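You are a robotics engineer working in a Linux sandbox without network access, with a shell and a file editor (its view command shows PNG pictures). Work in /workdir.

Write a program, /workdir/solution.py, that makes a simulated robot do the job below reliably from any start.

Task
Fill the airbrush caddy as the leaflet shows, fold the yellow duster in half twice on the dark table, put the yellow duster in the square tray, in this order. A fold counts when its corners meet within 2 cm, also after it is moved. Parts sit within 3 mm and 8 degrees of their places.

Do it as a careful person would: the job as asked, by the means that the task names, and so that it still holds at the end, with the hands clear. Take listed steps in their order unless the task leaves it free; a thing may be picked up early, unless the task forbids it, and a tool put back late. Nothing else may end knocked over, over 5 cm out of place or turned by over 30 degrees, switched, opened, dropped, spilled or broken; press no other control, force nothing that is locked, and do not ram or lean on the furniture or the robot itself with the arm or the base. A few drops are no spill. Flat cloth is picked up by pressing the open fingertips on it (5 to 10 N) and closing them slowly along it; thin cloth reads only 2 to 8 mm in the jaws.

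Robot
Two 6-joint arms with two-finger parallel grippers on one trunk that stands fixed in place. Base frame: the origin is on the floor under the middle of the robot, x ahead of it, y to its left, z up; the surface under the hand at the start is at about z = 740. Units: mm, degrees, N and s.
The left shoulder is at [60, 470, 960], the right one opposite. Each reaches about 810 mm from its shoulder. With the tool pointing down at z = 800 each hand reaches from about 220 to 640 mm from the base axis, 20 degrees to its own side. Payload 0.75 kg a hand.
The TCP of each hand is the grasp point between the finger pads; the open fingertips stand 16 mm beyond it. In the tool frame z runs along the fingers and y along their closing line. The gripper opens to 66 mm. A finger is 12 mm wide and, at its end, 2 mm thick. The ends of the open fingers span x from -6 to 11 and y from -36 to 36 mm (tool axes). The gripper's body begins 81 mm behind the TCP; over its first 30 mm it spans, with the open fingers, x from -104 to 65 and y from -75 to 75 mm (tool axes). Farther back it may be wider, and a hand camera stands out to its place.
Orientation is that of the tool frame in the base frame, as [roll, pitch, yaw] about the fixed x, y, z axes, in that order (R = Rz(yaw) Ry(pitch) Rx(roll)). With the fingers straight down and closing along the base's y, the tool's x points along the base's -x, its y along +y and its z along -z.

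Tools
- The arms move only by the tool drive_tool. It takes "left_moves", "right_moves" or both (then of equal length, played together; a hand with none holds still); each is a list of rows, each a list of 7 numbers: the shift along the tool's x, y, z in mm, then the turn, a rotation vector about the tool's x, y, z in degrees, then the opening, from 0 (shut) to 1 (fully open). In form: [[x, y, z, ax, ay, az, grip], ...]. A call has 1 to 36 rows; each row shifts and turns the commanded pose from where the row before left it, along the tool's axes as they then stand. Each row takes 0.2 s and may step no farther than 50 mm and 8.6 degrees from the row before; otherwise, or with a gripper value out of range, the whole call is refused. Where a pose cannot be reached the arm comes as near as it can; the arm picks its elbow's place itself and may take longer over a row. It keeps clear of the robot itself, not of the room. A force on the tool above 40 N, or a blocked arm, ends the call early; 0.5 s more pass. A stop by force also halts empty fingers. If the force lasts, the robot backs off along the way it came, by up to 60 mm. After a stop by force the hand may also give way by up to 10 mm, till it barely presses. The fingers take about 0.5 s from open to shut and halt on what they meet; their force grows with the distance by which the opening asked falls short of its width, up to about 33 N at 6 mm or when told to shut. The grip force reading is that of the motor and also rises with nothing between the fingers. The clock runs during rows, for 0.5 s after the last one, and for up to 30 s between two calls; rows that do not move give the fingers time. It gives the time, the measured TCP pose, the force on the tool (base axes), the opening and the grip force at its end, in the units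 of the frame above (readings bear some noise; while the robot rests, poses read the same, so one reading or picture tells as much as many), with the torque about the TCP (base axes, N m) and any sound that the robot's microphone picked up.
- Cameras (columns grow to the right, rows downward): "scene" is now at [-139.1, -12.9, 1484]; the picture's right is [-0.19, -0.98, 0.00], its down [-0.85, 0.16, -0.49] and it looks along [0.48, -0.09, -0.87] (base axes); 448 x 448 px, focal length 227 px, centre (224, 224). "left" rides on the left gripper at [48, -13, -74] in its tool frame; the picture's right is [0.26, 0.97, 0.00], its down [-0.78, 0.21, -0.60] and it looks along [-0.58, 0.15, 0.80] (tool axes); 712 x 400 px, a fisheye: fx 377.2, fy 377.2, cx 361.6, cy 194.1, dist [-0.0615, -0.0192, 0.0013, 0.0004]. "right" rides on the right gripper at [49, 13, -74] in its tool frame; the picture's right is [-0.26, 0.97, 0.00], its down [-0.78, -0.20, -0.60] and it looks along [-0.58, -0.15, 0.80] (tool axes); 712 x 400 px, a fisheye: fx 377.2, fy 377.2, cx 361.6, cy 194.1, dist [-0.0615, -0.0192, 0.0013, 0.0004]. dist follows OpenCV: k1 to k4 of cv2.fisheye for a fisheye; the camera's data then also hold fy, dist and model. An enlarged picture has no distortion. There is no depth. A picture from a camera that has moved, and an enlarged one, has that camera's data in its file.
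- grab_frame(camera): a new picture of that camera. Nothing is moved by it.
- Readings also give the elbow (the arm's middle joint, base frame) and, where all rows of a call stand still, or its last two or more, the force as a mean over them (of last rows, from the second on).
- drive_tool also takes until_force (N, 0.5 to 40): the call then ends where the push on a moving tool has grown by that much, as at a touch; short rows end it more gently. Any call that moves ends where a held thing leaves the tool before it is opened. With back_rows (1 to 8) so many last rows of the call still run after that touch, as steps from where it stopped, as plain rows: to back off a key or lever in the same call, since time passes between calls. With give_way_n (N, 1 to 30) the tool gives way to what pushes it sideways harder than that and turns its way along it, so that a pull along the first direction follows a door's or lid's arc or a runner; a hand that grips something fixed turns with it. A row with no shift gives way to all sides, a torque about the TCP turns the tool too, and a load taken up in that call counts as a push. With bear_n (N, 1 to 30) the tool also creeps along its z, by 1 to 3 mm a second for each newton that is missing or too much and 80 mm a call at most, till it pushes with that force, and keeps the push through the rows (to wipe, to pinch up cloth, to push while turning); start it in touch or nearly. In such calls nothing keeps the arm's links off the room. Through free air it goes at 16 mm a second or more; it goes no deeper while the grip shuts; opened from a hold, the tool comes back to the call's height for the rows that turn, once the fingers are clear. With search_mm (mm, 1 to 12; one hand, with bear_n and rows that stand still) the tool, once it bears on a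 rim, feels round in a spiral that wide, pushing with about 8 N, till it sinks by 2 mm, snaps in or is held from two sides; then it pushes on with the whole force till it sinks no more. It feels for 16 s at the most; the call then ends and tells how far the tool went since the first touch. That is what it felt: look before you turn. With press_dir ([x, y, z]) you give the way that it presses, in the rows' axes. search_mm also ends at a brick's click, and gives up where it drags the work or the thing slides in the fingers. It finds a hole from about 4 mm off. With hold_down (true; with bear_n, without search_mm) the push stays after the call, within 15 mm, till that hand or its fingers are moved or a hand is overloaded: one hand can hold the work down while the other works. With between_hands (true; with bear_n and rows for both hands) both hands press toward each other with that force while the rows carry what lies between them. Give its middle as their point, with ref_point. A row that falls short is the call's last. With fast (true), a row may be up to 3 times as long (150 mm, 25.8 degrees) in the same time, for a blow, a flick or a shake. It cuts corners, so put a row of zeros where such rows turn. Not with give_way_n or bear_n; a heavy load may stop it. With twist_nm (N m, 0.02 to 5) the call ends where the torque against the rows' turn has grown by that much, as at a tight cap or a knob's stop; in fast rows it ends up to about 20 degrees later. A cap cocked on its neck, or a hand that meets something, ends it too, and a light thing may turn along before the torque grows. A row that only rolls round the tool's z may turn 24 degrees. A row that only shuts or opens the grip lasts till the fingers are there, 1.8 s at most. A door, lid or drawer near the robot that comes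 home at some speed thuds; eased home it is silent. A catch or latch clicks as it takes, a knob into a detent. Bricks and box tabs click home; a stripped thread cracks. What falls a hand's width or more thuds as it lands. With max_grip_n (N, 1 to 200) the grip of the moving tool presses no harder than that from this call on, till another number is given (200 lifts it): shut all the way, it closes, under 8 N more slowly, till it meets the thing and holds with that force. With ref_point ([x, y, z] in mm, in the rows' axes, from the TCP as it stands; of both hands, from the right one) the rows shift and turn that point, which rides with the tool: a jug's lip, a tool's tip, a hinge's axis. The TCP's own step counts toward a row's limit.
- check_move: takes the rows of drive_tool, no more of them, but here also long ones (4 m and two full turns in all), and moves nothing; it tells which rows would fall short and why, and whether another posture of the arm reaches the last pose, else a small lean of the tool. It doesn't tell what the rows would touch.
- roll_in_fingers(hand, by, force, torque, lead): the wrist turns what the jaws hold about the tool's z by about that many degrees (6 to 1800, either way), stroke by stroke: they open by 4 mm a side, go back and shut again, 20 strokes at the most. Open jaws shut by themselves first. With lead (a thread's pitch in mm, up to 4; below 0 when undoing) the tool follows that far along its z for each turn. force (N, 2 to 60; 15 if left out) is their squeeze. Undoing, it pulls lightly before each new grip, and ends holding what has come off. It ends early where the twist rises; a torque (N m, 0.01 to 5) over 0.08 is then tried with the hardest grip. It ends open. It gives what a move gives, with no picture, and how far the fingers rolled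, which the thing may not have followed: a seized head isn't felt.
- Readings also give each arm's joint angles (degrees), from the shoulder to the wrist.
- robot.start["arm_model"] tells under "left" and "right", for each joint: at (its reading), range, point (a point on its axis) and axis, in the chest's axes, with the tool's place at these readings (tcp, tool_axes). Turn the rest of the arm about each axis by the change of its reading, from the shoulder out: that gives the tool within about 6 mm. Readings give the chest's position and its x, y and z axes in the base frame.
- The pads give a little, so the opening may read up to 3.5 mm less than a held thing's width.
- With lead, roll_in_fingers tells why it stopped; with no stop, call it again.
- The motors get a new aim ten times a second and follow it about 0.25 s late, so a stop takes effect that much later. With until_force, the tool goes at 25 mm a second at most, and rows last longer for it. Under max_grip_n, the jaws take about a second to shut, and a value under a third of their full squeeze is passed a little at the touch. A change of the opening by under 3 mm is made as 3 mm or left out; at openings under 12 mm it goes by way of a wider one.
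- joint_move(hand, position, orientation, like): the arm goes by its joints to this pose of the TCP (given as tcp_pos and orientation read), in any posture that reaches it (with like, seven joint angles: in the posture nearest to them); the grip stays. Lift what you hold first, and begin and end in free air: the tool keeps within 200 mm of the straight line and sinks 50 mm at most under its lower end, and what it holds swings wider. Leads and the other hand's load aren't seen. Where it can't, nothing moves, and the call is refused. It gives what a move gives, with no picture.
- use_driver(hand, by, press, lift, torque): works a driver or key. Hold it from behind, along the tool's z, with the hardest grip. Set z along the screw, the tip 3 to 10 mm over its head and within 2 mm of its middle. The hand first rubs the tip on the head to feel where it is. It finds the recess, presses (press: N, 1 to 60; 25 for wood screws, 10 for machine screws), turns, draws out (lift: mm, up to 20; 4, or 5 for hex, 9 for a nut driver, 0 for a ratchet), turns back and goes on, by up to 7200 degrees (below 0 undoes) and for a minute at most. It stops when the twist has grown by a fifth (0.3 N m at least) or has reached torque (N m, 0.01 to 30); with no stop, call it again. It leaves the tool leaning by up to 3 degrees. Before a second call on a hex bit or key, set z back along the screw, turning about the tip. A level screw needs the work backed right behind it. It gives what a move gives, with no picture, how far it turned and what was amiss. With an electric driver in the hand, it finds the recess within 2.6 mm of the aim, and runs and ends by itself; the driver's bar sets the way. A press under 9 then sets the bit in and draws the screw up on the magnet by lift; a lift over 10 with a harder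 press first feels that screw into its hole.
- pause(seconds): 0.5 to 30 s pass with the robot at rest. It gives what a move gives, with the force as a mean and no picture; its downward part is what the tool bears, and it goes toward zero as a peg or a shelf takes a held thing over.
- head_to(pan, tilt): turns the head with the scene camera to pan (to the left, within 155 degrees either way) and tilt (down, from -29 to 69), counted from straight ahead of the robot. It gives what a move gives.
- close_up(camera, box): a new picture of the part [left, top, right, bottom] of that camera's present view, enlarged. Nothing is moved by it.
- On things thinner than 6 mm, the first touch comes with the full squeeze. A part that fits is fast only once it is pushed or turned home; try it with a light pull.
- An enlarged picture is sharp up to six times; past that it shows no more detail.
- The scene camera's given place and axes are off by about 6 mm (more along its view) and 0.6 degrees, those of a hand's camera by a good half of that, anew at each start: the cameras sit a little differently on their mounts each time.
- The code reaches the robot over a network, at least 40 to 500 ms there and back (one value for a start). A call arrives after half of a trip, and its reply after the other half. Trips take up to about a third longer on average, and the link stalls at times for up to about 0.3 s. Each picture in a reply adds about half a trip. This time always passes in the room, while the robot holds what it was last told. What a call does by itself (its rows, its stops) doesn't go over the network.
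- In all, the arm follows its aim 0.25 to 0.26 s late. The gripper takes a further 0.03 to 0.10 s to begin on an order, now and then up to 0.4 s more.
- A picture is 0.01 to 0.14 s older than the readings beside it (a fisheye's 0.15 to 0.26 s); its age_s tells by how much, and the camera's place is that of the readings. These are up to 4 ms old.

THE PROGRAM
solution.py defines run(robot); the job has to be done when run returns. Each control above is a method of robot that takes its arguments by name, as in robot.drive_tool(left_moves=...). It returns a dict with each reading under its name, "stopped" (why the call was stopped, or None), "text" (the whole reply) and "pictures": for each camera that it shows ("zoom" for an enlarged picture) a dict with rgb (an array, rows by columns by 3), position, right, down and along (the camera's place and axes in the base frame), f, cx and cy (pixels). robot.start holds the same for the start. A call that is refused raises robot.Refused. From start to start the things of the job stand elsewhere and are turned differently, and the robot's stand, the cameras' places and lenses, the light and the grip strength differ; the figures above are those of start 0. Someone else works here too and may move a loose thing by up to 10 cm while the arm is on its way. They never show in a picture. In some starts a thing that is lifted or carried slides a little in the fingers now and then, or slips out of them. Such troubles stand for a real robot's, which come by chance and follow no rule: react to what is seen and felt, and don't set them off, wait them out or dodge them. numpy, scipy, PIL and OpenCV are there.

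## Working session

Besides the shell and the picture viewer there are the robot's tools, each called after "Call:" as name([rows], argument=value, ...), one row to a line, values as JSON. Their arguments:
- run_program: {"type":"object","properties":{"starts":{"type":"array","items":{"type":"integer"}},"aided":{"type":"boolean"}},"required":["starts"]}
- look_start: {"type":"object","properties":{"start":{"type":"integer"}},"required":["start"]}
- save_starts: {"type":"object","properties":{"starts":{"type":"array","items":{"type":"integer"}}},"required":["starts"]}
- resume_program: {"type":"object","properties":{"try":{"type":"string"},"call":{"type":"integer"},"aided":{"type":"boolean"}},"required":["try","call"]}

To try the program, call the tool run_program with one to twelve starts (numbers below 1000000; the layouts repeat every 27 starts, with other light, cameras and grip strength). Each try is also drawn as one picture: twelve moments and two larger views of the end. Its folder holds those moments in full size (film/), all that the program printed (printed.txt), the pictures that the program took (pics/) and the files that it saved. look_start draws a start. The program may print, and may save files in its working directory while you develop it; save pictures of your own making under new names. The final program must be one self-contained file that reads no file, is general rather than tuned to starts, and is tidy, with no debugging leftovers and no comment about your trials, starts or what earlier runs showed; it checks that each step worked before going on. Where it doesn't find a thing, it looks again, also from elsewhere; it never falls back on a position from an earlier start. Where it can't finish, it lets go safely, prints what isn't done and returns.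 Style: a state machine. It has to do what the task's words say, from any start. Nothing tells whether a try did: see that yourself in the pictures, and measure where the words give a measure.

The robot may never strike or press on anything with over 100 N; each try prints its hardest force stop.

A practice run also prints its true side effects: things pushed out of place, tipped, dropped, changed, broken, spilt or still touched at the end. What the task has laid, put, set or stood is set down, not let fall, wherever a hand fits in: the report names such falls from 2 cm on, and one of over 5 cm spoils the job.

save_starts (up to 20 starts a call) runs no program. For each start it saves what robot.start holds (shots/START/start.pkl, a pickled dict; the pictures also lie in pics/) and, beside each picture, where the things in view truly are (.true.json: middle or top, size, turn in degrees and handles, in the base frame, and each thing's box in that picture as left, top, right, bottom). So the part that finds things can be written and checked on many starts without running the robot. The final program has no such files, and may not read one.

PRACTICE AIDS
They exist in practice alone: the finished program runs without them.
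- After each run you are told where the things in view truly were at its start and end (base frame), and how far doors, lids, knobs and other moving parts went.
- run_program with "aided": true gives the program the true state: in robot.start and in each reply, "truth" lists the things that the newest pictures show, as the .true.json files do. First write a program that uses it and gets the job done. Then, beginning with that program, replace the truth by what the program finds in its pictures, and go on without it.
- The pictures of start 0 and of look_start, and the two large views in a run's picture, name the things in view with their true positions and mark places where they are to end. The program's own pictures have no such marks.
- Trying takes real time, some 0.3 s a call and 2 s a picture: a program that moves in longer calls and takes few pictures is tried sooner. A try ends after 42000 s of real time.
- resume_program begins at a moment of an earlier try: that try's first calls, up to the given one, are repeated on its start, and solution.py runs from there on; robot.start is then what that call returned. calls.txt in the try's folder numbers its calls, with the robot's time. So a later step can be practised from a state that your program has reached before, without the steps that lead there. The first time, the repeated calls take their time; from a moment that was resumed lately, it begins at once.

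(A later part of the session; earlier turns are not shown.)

View /workdir/dev/a.png

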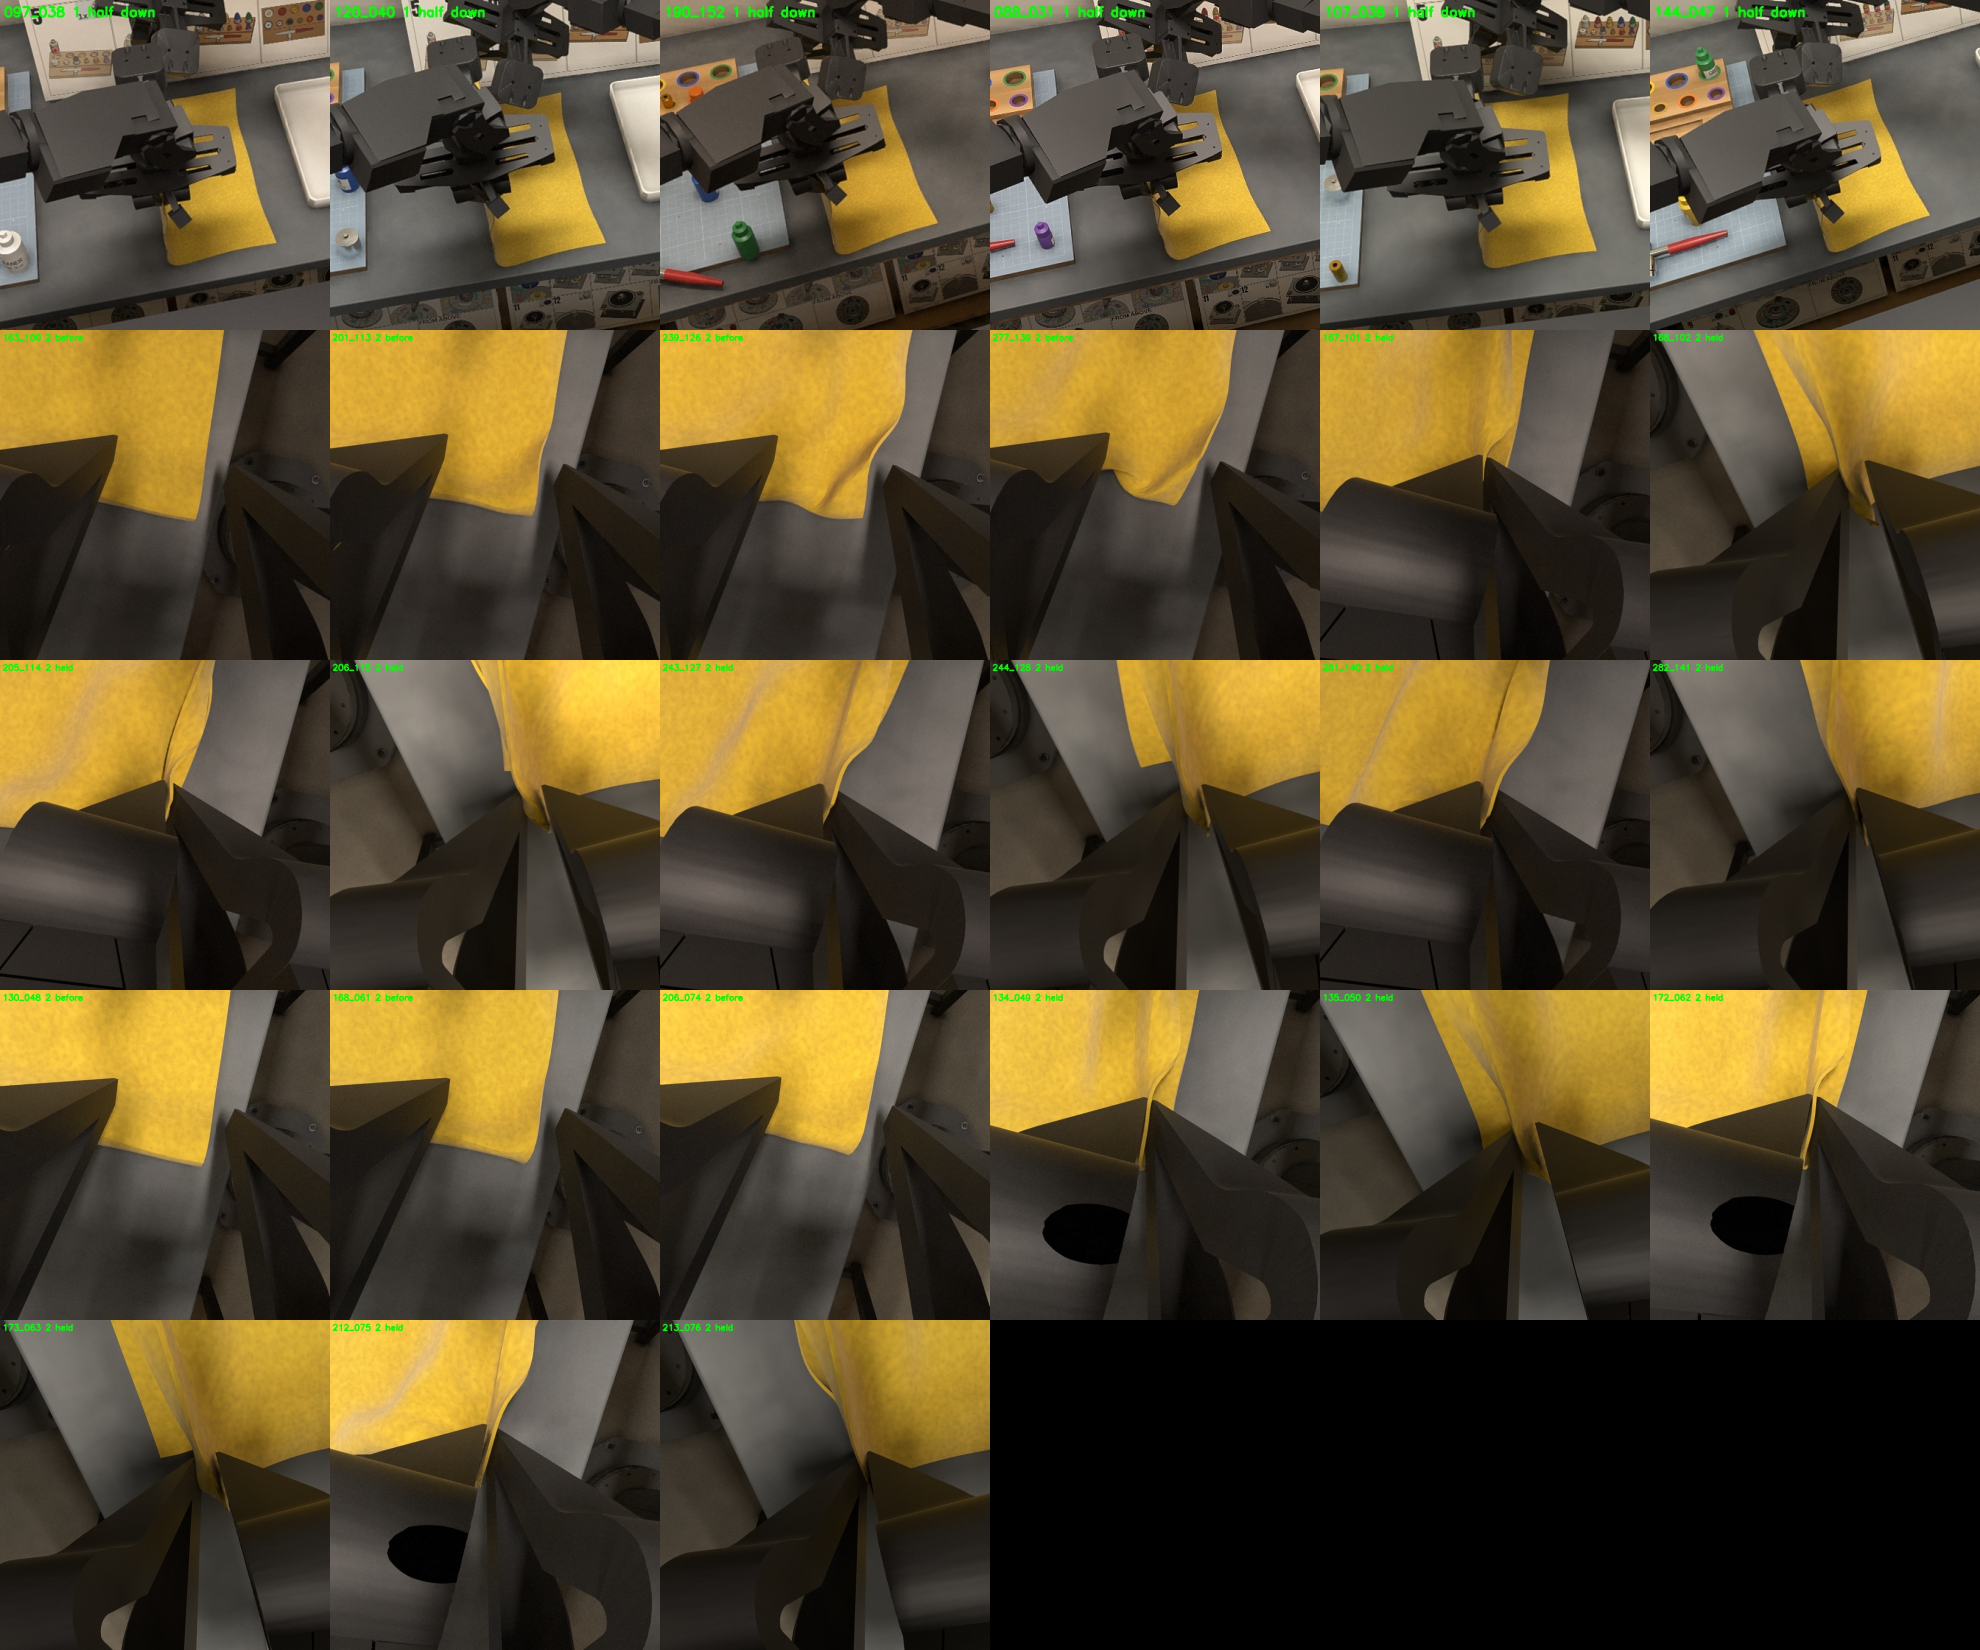

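```bash
cd /workdir; ls; ls src dev dev/drv; wc src/*; cat src/70_cloth.py
```

```text
dev
pics
runs
shots
solution.py
src
start0
dev:
70_cloth_019.py
70_cloth_020.py
70_cloth_021.py
a.png
an1.py
an10.py
an11.py
an12.py
an13.py
an2.py
an3.py
an4.py
an5.py
an6.py
an7.py
an8.py
an9.py
b.png
ba.pkl
ba.py
base.py
build.py
cache
colours.pkl
cs.py
data.py
drv
dry6.py
dry7.py
dry8.py
dry_cloth.py
e1.py
e2.py
e28.py
e3.py
e4.py
ed.py
fake.py
fing.py
fing2.py
fing3.py
flip.pkl
flip1.py
flip2.py
flip3.py
fr1.py
fr2.py
fr3.py
fr4.py
g1.py
g2.py
g3.py
hooks.py
jl.py
jl2.py
jl3.py
k1.py
k2.py
kin.py
lib.py
m0.png
m1.png
m2.png
mont.py
mos.py
nt.sh
old_cloth_c6.py
old_cloth_corner_over.py
old_cloth_drape.py
onduster.py
ov.py
pl1.py
pl2.py
prof.py
prof2.py
prof3.py
pt.py
replay.py
rp1.py
rp2.py
src_026
src_028
src_029
src_before_026
sub.py
sum.py
t1.py
t2.py
t3.py
t4.py
t5.py
t6.py
var.sh

dev/drv:
aided1.py
c1.py
c10.py
c11.py
c2.py
c3.py
c4.py
c5.py
c6.py
c7.py
c8.py
c9.py
none.py
p1.py
steps.py
util.py
v.py
x1.py

src:
10_geometry.py
20_shapes.py
30_vision.py
35_scene.py
40_arm.py
50_plan.py
60_parts.py
70_cloth.py
80_job.py
   117    391   2813 src/10_geometry.py
   300   1742  13462 src/20_shapes.py
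   340   2227  17447 src/30_vision.py
   370   2451  20079 src/35_scene.py
   386   2298  19465 src/40_arm.py
   322   2331  18205 src/50_plan.py
   294   1824  15612 src/60_parts.py
   331   2465  19955 src/70_cloth.py
   245   1091  10858 src/80_job.py
  2705  16820 137896 total


# ------------------------------------------------------ handling the duster

TIP = np.array([3.5, 0, Fingers.TIP])       # the middle of the fingertips
P = dict(force=3, gap=(0, 5, 5, 0, 5), facing=-1, shift=2.5, tab=(0, 26, 21, 0, 35), hang=(0, 238, 243, 0, 0), rise=((0, 0), (1.2, 0), (3.5, 6), (0, 0), (6, 0)), most=14, opening=(0, 35, 44, 0, 44), inset=(0, 13, 16, 0, 0), lead=(0, 18, 20, 0, 0), beyond=(0, 5, 4, 0, 0), stretch=4, drop=(0, 20, 20, 0, 0), rows=3, room=36, tow=42, leans=(32, -4), drag=55, stow=1)  # dev
def judged(under): return under  # dev
def probe(*a): pass  # dev
record, seen, _job, _stage = probe, probe, [0], ['']  # dev


def tips_at(rotation, point):
    """Tool poses that have the fingertips at a point, for a rotation or a stack of them."""
    T = np.tile(np.eye(4), rotation.shape[:-2] + (1, 1))
    T[..., :3, :3], T[..., :3, 3] = rotation, point - rotation @ TIP
    return T


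def tips(arm):
    return carry(arm.T, TIP)


def at_height(points, height):
    """Points moved to a height over the table."""
    return points * (1, 1, 0) + Z * (TABLE_Z + height)


class Pinch:
    """One or two hands that hold an edge of the duster. Their fingers close along `ahead`, the way that the
    edge faces; `sides` tells for each hand whether it is to the left (1) or to the right (-1) of that, and
    `cameras` whether the cameras are on the outer (1) or the inner side (-1) of the hands.
    Points are rows, one for each hand."""
    LEANS = np.arange(-48, 49, 4.0)

    def __init__(self, world, sides, ahead, leans, layers, cameras=1):
        self.world, self.arms, self.sides, self.ahead = world, list(sides), np.array(list(sides.values())), ahead
        self.attitudes, self.leans, self.layers, self.cameras = None, np.array(leans, float), layers, cameras
        self.opening, self.rise, self.inset, self.gap = P['opening'][layers], P['rise'][layers], P['inset'][layers], P['gap'][layers]
        self.tilt = np.arctan2(self.rise[0], self.opening) / RAD
        self.tab = P['tab'][layers]      # how far the edge falls ahead of the fingers when they open
        self.onward = Z * 35        # how much farther the hands have to be able to go from a stance

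    @property
    def across(self):
        return np.cross(Z, self.ahead)

    @property
    def outward(self):
        return np.outer(self.sides, self.across)

    @property
    def poses(self):
        return np.array([arm.T for arm in self.arms])

    @property
    def points(self):
        return np.array([tips(arm) for arm in self.arms])

    def stance(self, points, tilt=0, play=20):
        """Tool poses with the fingertips at the points: in reach, clear of each other and near to the last ones.
        They may lean sideways, and differ by about `play` from the wished tilt, which puts the wrist ahead."""
        attitudes = np.array(list(itertools.product(self.LEANS, self.LEANS if play else [tilt])))
        rotations = turn(Z * bearing(self.ahead)) @ hinge(Y, attitudes[:, 1]) @ hinge(X, attitudes[:, 0])
        ranked = []
        for index, (arm, point) in enumerate(zip(self.arms, points)):
            poses = tips_at(rotations @ pointing(-90 * self.sides[index] * self.cameras), point)
            cost = (((attitudes - (self.leans[index], tilt)) / (12, play or 1)) ** 2).sum(1)
            cost += posture_cost(arm, poses) + posture_cost(arm, shifted(poses, self.onward))
            if self.attitudes is not None:
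                cost += (((attitudes - self.attitudes[index]) / 20) ** 2).sum(1)
            order, cloud = np.argsort(cost)[:min(150, np.isfinite(cost).sum())], hand_cloud(arm, max(arm.opening, 10))
            if len(order):
                gap = self.world.clearance(shifted(poses[order], Z * 6), cloud, off_walls=8)
                cost[order] += np.maximum(8 - gap, 0) ** 2 / 8
                order = order[gap > 2.5]
            ranked.append([(cost[k], attitudes[k], poses[k], carry(poses[k], cloud)) for k in order])
        for choice in sorted(itertools.product(*ranked), key=lambda choice: sum(option[0] for option in choice))[:3000]:
            _, attitudes, poses, clouds = zip(*choice)
            if len(clouds) == 1 or cKDTree(clouds[0]).query(clouds[1], distance_upper_bound=22)[0].min() > 22:
                self.attitudes = np.array(attitudes)
                return np.array(poses)
        raise Trouble('the hands do not reach the duster')

    def through(self, stances, pace=0.4, opening=None, free=True):
        """Take the hands through stances, without a halt between them."""
        tip = pose(position=TIP)
        ways = np.array([self.poses, *stances]).swapaxes(0, 1) @ tip
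        twists = np.array([list(map(twist_between, way, way[1:])) for way in ways])
        marks = np.r_[0, np.cumsum(np.maximum(norm(twists[..., :3]) / 45, norm(twists[..., 3:]) / 8).max(0) + 0.01)]
        shares = np.interp(eased(int(2 + 1.5 * marks[-1] / pace)) * marks[-1], marks, np.arange(len(marks)))
        legs = np.minimum(shares.astype(int), len(stances) - 1)
        drive({arm: arm.route(np.array([twisted(way[leg], twist[leg] * (share - leg)) for leg, share in zip(legs, shares)]) @ inverse(tip))
               for arm, way, twist in zip(self.arms, ways, twists)}, opening, free)
        note('through', self.attitudes.ravel(), *[np.r_[tips(arm) - way[-1, :3, 3], arm.opening] for arm, way in zip(self.arms, ways)])  # dev

    def way_to(self, start, end, turned=0, play=20):
        """Stances from one set of points to another, whose line and the fingers turn by an angle on the way."""
        count = int(max(norm(end - start).max() / 45, abs(turned) / 12)) + 1
        stances, spokes = [], start - start.mean(0)
        rest = end - start.mean(0) - spokes @ turn(Z * turned).T
        for share in np.arange(1, count + 1) / count:
            self.ahead = turn(Z * turned / count) @ self.ahead
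            stances.append(self.stance(start.mean(0) + spokes @ turn(Z * turned * share).T + rest * share, play=play))
        return stances

    def go(self, *waypoints, turned=0, play=20, pace=0.4):
        """Take the fingertips through sets of points; on the last leg they turn by an angle."""
        stops = [self.points, *waypoints]
        self.through([stance for start, end in zip(stops, waypoints)
                      for stance in self.way_to(start, end, turned * (end is waypoints[-1]), play)], pace)
        self.check_hold()

    def settle(self, points, within=2):
        settle(dict(zip(self.arms, points)), TIP, within, 2, 1)

    def check_hold(self):
        if min(arm.opening for arm in self.arms) < 0.4:
            raise Trouble('the duster is not in the fingers')

    def standing(self, T, point, opening, finger=1):
        """A tool pose, shifted so that the fingertip ahead (1) or behind (-1) stands with its inner edge at a point."""
        side = finger * np.sign(T[:3, 1] @ self.ahead)
        T = tips_at(T[:3, :3], point - T[:3, 1] * side * opening / 2)
        sole = carry(T, [(x, side * (opening / 2 + y), Fingers.TIP) for x in (-2, 9) for y in (0, 2)])
        return shifted(T, Z * (point[2] - sole[:, 2].min()))

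    def footing(self, edges):
        """Tool poses with the open fingers astride points of the edge, the one ahead just outside of it."""
        middles = at_height(edges + self.ahead * (self.gap - self.opening / 2), 2 + self.opening / 2 * np.sin(self.tilt * RAD))
        return np.array([self.standing(T, at_height(edge + self.ahead * self.gap, 0), self.opening)
                         for T, edge in zip(self.stance(middles, self.tilt, 0), edges)])

    def edge_seen(self, arm, edge, outward):
        """Where exactly to take the edge, as the hand camera sees it."""
        edge = at_height(edge, self.layers)
        view = arm.look(frame_at(edge, 40))
        before = edge  # dev
        if self.inset:
            edge = cloth_corner(view, edge + outward * self.inset, self.ahead + outward) - outward * self.inset
        offsets = cloth_rim(view, edge) - edge
        beyond = (offsets @ self.ahead)[abs(offsets @ outward) < 9].max(initial=-99)
        mark(view, 'edge', [before, edge, edge + self.ahead * beyond]); note('edge', arm.name, edge + self.ahead * beyond - before)  # dev
        if abs(beyond) > 30:
            raise Trouble("the duster's edge is not where it was seen")
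        return edge + self.ahead * beyond

    def take(self, points):
        """Pinch the edge at points, or just inside of them where they are corners, and lift it a little."""
        edges = points - self.outward * self.inset
        footing = self.footing(edges)
        for arm, T in zip(self.arms, shifted(footing, self.outward * 14 - footing[:, :3, 2] * 40)):
            travel(self.world, arm, T, arm.WIDEST)
        edges = np.array([self.edge_seen(*each) for each in zip(self.arms, edges, self.outward)])
        over = shifted(self.footing(edges), Z * (8 + self.layers))
        self.through([shifted(over, Z)], 0.3, self.opening)
        for arm, T in zip(self.arms, over):
            arm.settle(T, TIP, tries=0)
        self.settle((over @ np.r_[TIP, 1])[:, :3], 1.2)
        self.leans, self.span = self.attitudes[:, 0], norm(edges[0] - edges[-1])
        probe('before', self.arms[:1], dict(edges=edges))  # dev
        self.scoop(at_height(edges + self.ahead * self.gap, 2 * (self.gap < 0)))
        self.through([shifted(self.poses, Z * 20)], 0.15, 0, False)
        probe('held', self.arms)  # dev
        self.onward = Z * 5
        self.check_hold()

    def left_behind(self, arm, outward):
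        """The share of yellow on the table under a raised corner."""
        patch = at_height(tips(arm) + [self.ahead * ahead + outward * out for ahead in range(16, 31, 2) for out in range(-8, 9, 2)], 2)
        view = arm.look(frame_at(patch.mean(0), 45))
        mark(view, 'under', patch[[0, 8, -9, -1]])  # dev
        return Colours(sample(view.sharp, view.project(patch)) / View.EDGE_WEIGHTS - view.balance).yellowness.mean()

    def pressing(self, arm, poses):
        return arm.route(np.array(poses)) + arm.spring(-Z * P['force'], poses[-1])

    def scoop(self, starts):
        """Press the fingertips down and close them slowly; the one ahead goes the whole way and raises the edge."""
        widths = np.r_[np.linspace(self.opening, 0, int(self.opening / 3.3) + 1), 0, 0]
        tilts = np.clip(np.arctan2(np.interp(widths, (12, self.opening), self.rise[::-1]), np.maximum(widths, 1)) / RAD, self.tilt, max(P['most'], self.tilt)) - self.tilt
        poses = {}
        for arm, start in zip(self.arms, starts):
            # The hand tilts as it shuts, so that both fingertips stay down, as far as the wrist does not come straight.
            for most in np.linspace(tilts[-1], 0, 6):
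                poses[arm] = [self.standing(pose(turn(self.across * min(tilt, most))) @ arm.T, start - self.ahead * (self.opening - max(width, 3)), width)
                              for width, tilt in zip(widths, tilts)]
                if arm.calibration.joints(np.array(poses[arm]))[:, 4].min() > 15:
                    break
            note('tilts', self.tilt, most, arm.calibration.joints(np.array(poses[arm]))[[0, -1]].round().ravel())  # dev
        row = 0
        for _ in range(3):
            drive({arm: np.vstack([arm.route(straight(arm.T, poses[arm][row], count=3)), self.pressing(arm, poses[arm][row:row + 1])])
                   for arm in self.arms}, free=False, max_grip_n=200)
            note('press', *[np.r_[tips(arm) - carry(poses[arm][row], TIP), arm.read('wrist_force')] for arm in self.arms])  # dev
            if not drive({arm: self.pressing(arm, poses[arm][row + 1:]) for arm in self.arms}, widths[row + 1:], False, True):
                break
            row = min(np.argmax(widths < min(arm.opening for arm in self.arms) + 1), len(widths) - 2)
        note('closed', *[np.r_[tips(arm) - carry(poses[arm][-1], TIP), arm.read('wrist_force'), arm.opening, arm.read('grasp_force')] for arm in self.arms])  # dev

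    def over(self, corners, short, height):
        """Where the fingertips are when the held corners are a little short of others, with the edge just taut."""
        points = at_height(corners - self.outward * self.inset - self.ahead * (self.tab + short) + X * P['shift'] * (self.layers == 1), height)
        return points.mean(0) + unit(points - points.mean(0)) * (self.span + P['stretch']) / 2

    def corners_seen(self, corners, within, view=None):
        """The corners that lie ahead, as far as a view or the hand cameras show them near to where they were thought to be."""
        corners = at_height(corners, 2 * self.layers - 1)
        for index, (arm, outward) in enumerate(zip(self.arms, self.outward)):
            seen = view or arm.look(frame_at(corners[index], 45))
            before = corners[index].copy()  # dev
            with suppress(Trouble):
                corner = cloth_corner(seen, corners[index], self.ahead + outward)
                if norm(corner - corners[index]) < within:
                    corners[index] = corner
            mark(seen, 'corner', [before, corners[index]]); note('corner', arm.name, corners[index], corners[index] - before)  # dev
        return corners

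    def lay_on(self, corners, radius, view=None):
        """Bring the held corners down on the ones that lie ahead, let go and smooth them.
        The layers do not slide on each other: where the corners end is decided as the fold closes."""
        thickness, lead = 4 * self.layers, P['lead'][self.layers]
        corners = self.corners_seen(corners, 60, view)
        self.go(self.over(corners, radius - self.tab, radius - self.tab + 2), self.over(corners, 90 - lead, thickness + 85), play=12, pace=0.3)
        corners = self.corners_seen(corners, 15 if view else 40)
        if self.layers == 1:
            self.ahead = unit(np.cross(self.sides @ corners, Z))
        self.onward = self.ahead * 24 + Z * 10
        for height in (66, 40):
            goals = self.over(corners, height - lead, thickness + height)
            self.go(goals, play=8, pace=0.12)
            if height > 50:
                self.settle(goals)
            probe(f'at {height}', self.arms[:1], dict(corners=corners, goals=goals))  # dev
        corners = self.corners_seen(corners, 8)
        goals = self.over(corners, 0.4 * (P['drop'][self.layers] - 9) - P['beyond'][self.layers], thickness + P['drop'][self.layers])
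        self.go(goals + Z * 3 - self.ahead * 2, play=8, pace=0.15)
        self.settle(goals)
        probe('laid', self.arms, dict(corners=corners, goals=goals, attitudes=self.attitudes))  # dev
        self.let_go()
        self.leave()

    def let_go(self):
        """Open the finger ahead, so that the edge falls that way."""
        widths = np.linspace(0, 44, P['rows'] + 1)[1:]
        ways = [np.array([shifted(T, (Z * abs(T[2, 1]) + self.ahead * 0.6) * (width - 4) / 2) for width in widths]) for T in self.poses]
        drive({arm: arm.route(way) for arm, way in zip(self.arms, ways)}, widths, False)
        self.onward = Z * 5
        self.through([shifted(self.poses, Z * 18)], 0.2)
        probe('opened', self.arms)  # dev

    def lay_half(self, edge, length, drag):
        """Trail the hanging edge for some way to its place, and lay half of the cloth down behind that."""
        spokes, hang = self.outward * self.span / 2, P['hang'][self.layers]
        way = [(drag - 20, hang), (drag - 60, hang - 22), (-72, hang - 32), (-length / 2 - 8, hang - length / 2 + 6)]
        self.go(*[at_height(edge + self.ahead * ahead + spokes, height) for ahead, height in way], pace=0.3)
        probe('half down', (), dict(edge=edge))  # dev

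    def slide(self, start, shift):
        """Press the shut fingers on the cloth and draw it over the table."""
        (arm,), (T,) = self.arms, self.stance(at_height(start, 2 * self.layers)[None])
        travel(self.world, arm, shifted(T, Z * 30), 0)
        arm.move(shifted(T, Z * 6), pace=0.3)
        arm.follow(np.vstack([arm.route(straight(arm.T, T, count=2)), self.pressing(arm, [T, *straight(T, shifted(T, shift), 0.15)])]), free=False)
        self.through([shifted(self.poses, Z * 30)], 0.2, free=False)

    def leave(self):
        up = self.points + Z * 30
        aside = up + Z * 30 + [Y * 70 * arm.side for arm in self.arms]
        self.through(self.way_to(self.points, up, play=8) + self.way_to(up, aside, play=8))


def fold_once(world, left, right):
    """Take the duster up by its near edge, turn it, lay half of it down and the other half on that."""
    near_right, far_right, far_left, near_left = world.duster.corners
    span = (near_right + near_left - far_right - far_left) / 2
    length, width = norm(span), norm(near_left - near_right)
    x = max(world.table_edge + 12 + width / 2, 422)
    edge = np.array([x, np.clip(-160, world.tray.middle[1] + 105 + P['room'], world.board_edge - 8 - length / 2), 0])
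    pinch = Pinch(world, {left: -1, right: 1}, unit(span), (20, 4), 1)
    pinch.take(np.array([near_left, near_right]))

    spokes = np.outer((-1, 1), X) * pinch.span / 2
    start, turned = pinch.points, wrap(-90 - bearing(pinch.ahead))
    high = at_height(edge - Y * 15, length)
    pinch.go(at_height(start, 110), high - X * 40 + Y * 60 + spokes @ turn(-Z * turned).T, high + spokes, turned=turned)
    probe('turned')  # dev
    pinch.lay_half(edge, length, 15)
    pinch.lay_on(at_height(edge + pinch.outward * width / 2, 1), length / 2)


def fold_again(world, head, left, right):
    """Take the halved duster up by its near end, lay half of it down and the other half on that."""
    near_right, far_right, far_left, near_left = world.duster.corners
    span = (near_right + near_left - far_right - far_left) / 2
    length, width = norm(span), norm(near_left - near_right)
    pinch = Pinch(world, {left: -1, right: 1}, unit(span), P['leans'], 2, P['facing'])
    pinch.take(np.array([near_left, near_right]))
    pinch.go(at_height(pinch.points - pinch.ahead * 10, 40), play=8, pace=0.25)
    under = pinch.left_behind(right, pinch.outward[1])
    note('under', under); probe('taken'); probe('taken', pinch.arms); under = judged(under)  # dev
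    if under > 0.5:
        pinch.go(at_height(pinch.points + pinch.ahead * 16, 16), play=8, pace=0.25)
        pinch.let_go()
        pinch.leave()
        raise Trouble('only one layer is in the fingers')
    spokes = pinch.outward * pinch.span / 2
    edge = np.array([max(world.table_edge + P['drag'] + 8, 335), np.clip(-60, world.tray.middle[1] + 220, world.board_edge - 105), 0])
    pinch.go(at_height(pinch.points - pinch.ahead * 40, 130), at_height(edge + pinch.ahead * P['drag'] + spokes, length + 15), pace=0.35)
    probe('risen')  # dev
    pinch.lay_half(edge, length, P['drag'])
    pinch.lay_on(edge + pinch.outward * width / 2, length / 2, head.glance(frame_at(at_height(edge, 0), 120)))


def stow(world, left, right):
    """Take the folded duster by a fold and draw it into the tray."""
    tray, (near_right, far_right, far_left, near_left) = world.tray, world.duster.corners
    span = (far_right + far_left - near_right - near_left) / 2
    pinch = Pinch(world, {right: -1}, unit(span), (0,), 4)
    pinch.take(world.duster.edge_near((far_right + far_left) / 2, pinch.ahead)[None])
    turned = (bearing(tray.T[:3, 0]) - bearing(span) + 45) % 90 - 135
    spoke, middle = pinch.ahead * (norm(span) / 2 - pinch.tab + 4), world.duster.middle
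    for share in (1, 2, 3):
        pinch.go(at_height(middle + turn(Z * turned * share / 3) @ (spoke + unit(spoke) * (12 + 10 * share)), P['tow'] - 18 + 6 * share)[None], turned=turned / 3, pace=0.25)
    probe('swung')  # dev
    goal = at_height(tray.middle + pinch.ahead * norm(spoke), Tray.FLOOR + 16)[None]
    pinch.go(at_height(goal - pinch.ahead * 40, P['tow']), pace=0.3)
    probe('over tray')  # dev
    pinch.go(goal, play=12, pace=0.25)
    probe('laid', pinch.arms)  # dev
    pinch.let_go()
    pinch.leave()
```

```bash
cd /workdir; cat dev/drv/v.py; cat dev/drv/c11.py; cat dev/drv/util.py
```

```text
LIMIT = 0
def variant(n):
    g = n // 27
    return dict(stretch=[4, 9][g % 2], lead=(0, [18, 24][g // 2 % 2], [20, 28][g // 2 % 2], 0, 0))
def limit(n): return 58 if 3000 <= n < 4000 else 0

def mark(view, tag, points):
    im = view.rgb.copy()
    for k, (u, v) in enumerate(view.project(np.array(points))): cv2.circle(im, (int(np.clip(u, -99, 9999)), int(np.clip(v, -99, 9999))), 5, [(0, 255, 255), (255, 0, 255), (255, 0, 0), (255, 0, 0)][k], 2)
    dump(im, f'{_stage[0]} {tag}')
def probe(tag, arms=(), extra=None):
    job = _job[0]; tag = f'{_stage[0]} {tag}'
    if not arms: dump(job.head.glance(frame_at(at_height(np.mean([tips(a) for a in job.arms if not a.parked] or [job.world.duster.middle], 0), 60), 170)).rgb, tag)
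    for arm in arms: dump(arm.look(frame_at(at_height(tips(arm), 5), 50)).rgb, tag)
    record(job, tag, extra)
def record(job, tag, extra=None):
    tell(_last[0], tag); d = truth_things(_last[0]).get('yellow duster')
    with open('et.pkl', 'ab') as f: pickle.dump(dict(tag=tag, c=d and np.array(d['own_corners']) + getattr(job, 'offset', 0), top=d and d.get('top_z'), tips=np.array([tips(a) for a in job.arms]), T=[a.T for a in job.arms], jaws=[a.opening for a in job.arms], P=dict(P), extra=extra), f)
def seen(job, view):
    d = job.world.duster; tag = {0: 'flat', 1: 'half', 2: 'quarter', None: 'rumpled'}[d.folds]
    if norm(d.middle - job.world.tray.middle) < 80: tag = 'stowed'
    t = truth_things(_last[0]).get('yellow duster')
    if d.folds == 0 and t: job.offset = (d.corners.mean(0) - np.mean(t['own_corners'], 0)) * (1, 1, 0)
    pickle.dump(dict(rgb=view.rgb, f=view.f, centre=view.centre, T=view.T, balance=view.balance), open(f"{tag}_{_state['calls']}.pkl", 'wb'))
    note('cloth', tag, d.corners[:, :2].ravel(), d.size, d.area, d.whole, 'tray', job.world.tray.middle); record(job, tag); wall(tag)
    dump(job.head.glance(frame_at(d.middle, 150)).rgb, tag); _stage[0] = str((d.folds or 0) + 1)
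def two(key, value, k=2):
    v = list(P[key]); v[k] = value; P[key] = tuple(v)
def on_duster(job):
    d = job.world and job.world.duster
    if not d: return []
    hull = cv2.convexHull(np.float32(d.outline[:, :2]))
    return [n for n, p in job.world.parts.items() if cv2.pointPolygonTest(hull, tuple(map(float, p.middle[:2])), True) > -38]
_t0 = time.time(); _n = [0, 0]
Job.review0 = Job.review
Job.review = lambda self: self.review0() if _n[1] else self.see_duster
def _waiting(self):
    late = time.time() - _t0 > _n[1] * 60
    return [n for n in self.PARTS if n not in self.placed and self.failures[n] < 4 and (not late or n in on_duster(self) or any(a.held and a.held.name == n for a in self.arms))]
Job.waiting = property(_waiting)
def run(robot):
    wall('start'); n = int(os.getcwd().split('start')[-1]) if 'start' in os.getcwd() else 0
    for k, v in variant(n).items(): two(k, v) if isinstance(P[k], tuple) and not isinstance(v, tuple) else P.update({k: v})
    _n[:] = n, limit(n)
    if 3000 <= n < 4000: Job.see_duster = lambda self: self.finish
    if not P['stow']: Job.stow = lambda self: self.finish
    note('P', str(variant(n))); job = _job[0] = Job(robot)
    quiet(lambda: job.run(job.survey)); wall('end')

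def judged(under):
    job = _job[0]; t = truth_things(_last[0]).get('yellow duster')
    if not t: return under
    c = np.array(t['own_corners']); low = np.sort(c[:, 2])[-2] - tips(job.arms[0])[2]; note('JUDGED', under, low)
    return float(low < -16)

def dump(rgb, tag):
    _state['n'] += 1; os.makedirs('ov', exist_ok=True); name = f"{_state['calls']:03d}_{_state['n']:03d}"
    im = rgb[:, :, ::-1].copy(); cv2.putText(im, name + ' ' + tag, (5, 22), 0, .6, (0, 255, 0), 2); cv2.imwrite(f'ov/{name}_c_{tag.replace(" ", "_")}.jpg', im)
def tell(r, tag):
    d = truth_things(r).get('yellow duster')
    if d:
        c = np.array(d['own_corners'])
        note('TRUTH', tag, str(c.astype(int).tolist()), d.get('lies_open'), d.get('top_z'), 'pairs', norm(c[0] - c[3]), norm(c[1] - c[2]), 'all', norm(c[:, None] - c).max())
def handsnap(arm, tag, points=None):
    v = arm.look(frame_at(carry(arm.T, (0, 0, 16)), 55) if points is None else points); dump(v.rgb, tag); return v
def cloth_look(job, tag):
    view = job.look_over(job.world.duster.middle - 100 * Y); tell(_last[0], tag)
    pickle.dump(dict(rgb=view.rgb, f=view.f, centre=view.centre, T=view.T, balance=view.balance), open(f'{tag}.pkl', 'wb'))
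    job.world.duster = d = Cloth(view); note('cloth', d.corners[:, :2].ravel(), d.area, d.whole)
    dump(job.head.glance(frame_at(d.middle, 140)).rgb, tag); return view
_last = [None]; _job = [None]; _call2 = Link.call
def _keep(self, c, **k):
    _last[0] = r = _call2(self, c, **k); return r
Link.call = _keep
def snap(job, tag, half=160):
    dump(job.head.glance(frame_at((job.world.tray.middle if 'tray' in _state else job.world.duster.middle) + 40 * Z - 20 * X, half)).rgb, tag); tell(_last[0], tag)
def wall(tag): note('WALL', tag, time.strftime('%H:%M:%S'))
def clear_duster(robot):
    wall('start'); job = Job(robot); job.survey(); d = job.world.duster
    hull = cv2.convexHull(np.float32(d.outline[:, :2]))
    on = [n for n, p in job.world.parts.items() if cv2.pointPolygonTest(hull, tuple(map(float, p.middle[:2])), True) > -38]
    note('ON', str(on))
    Job.waiting = property(lambda self: [n for n in self.PARTS if n in on and n not in self.placed and self.failures[n] < 4])
    job.run(job.fill); cloth_look(job, 'cleared')
    job.alone(job.arms[0]); calibrate_over_duster(job.world, job.arms[0], 2); job.alone(job.arms[1])
    return job

def quiet(f):
    import traceback
    try: f()
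    except Exception as e: note('CRASH', traceback.format_exc()[-700:])
```

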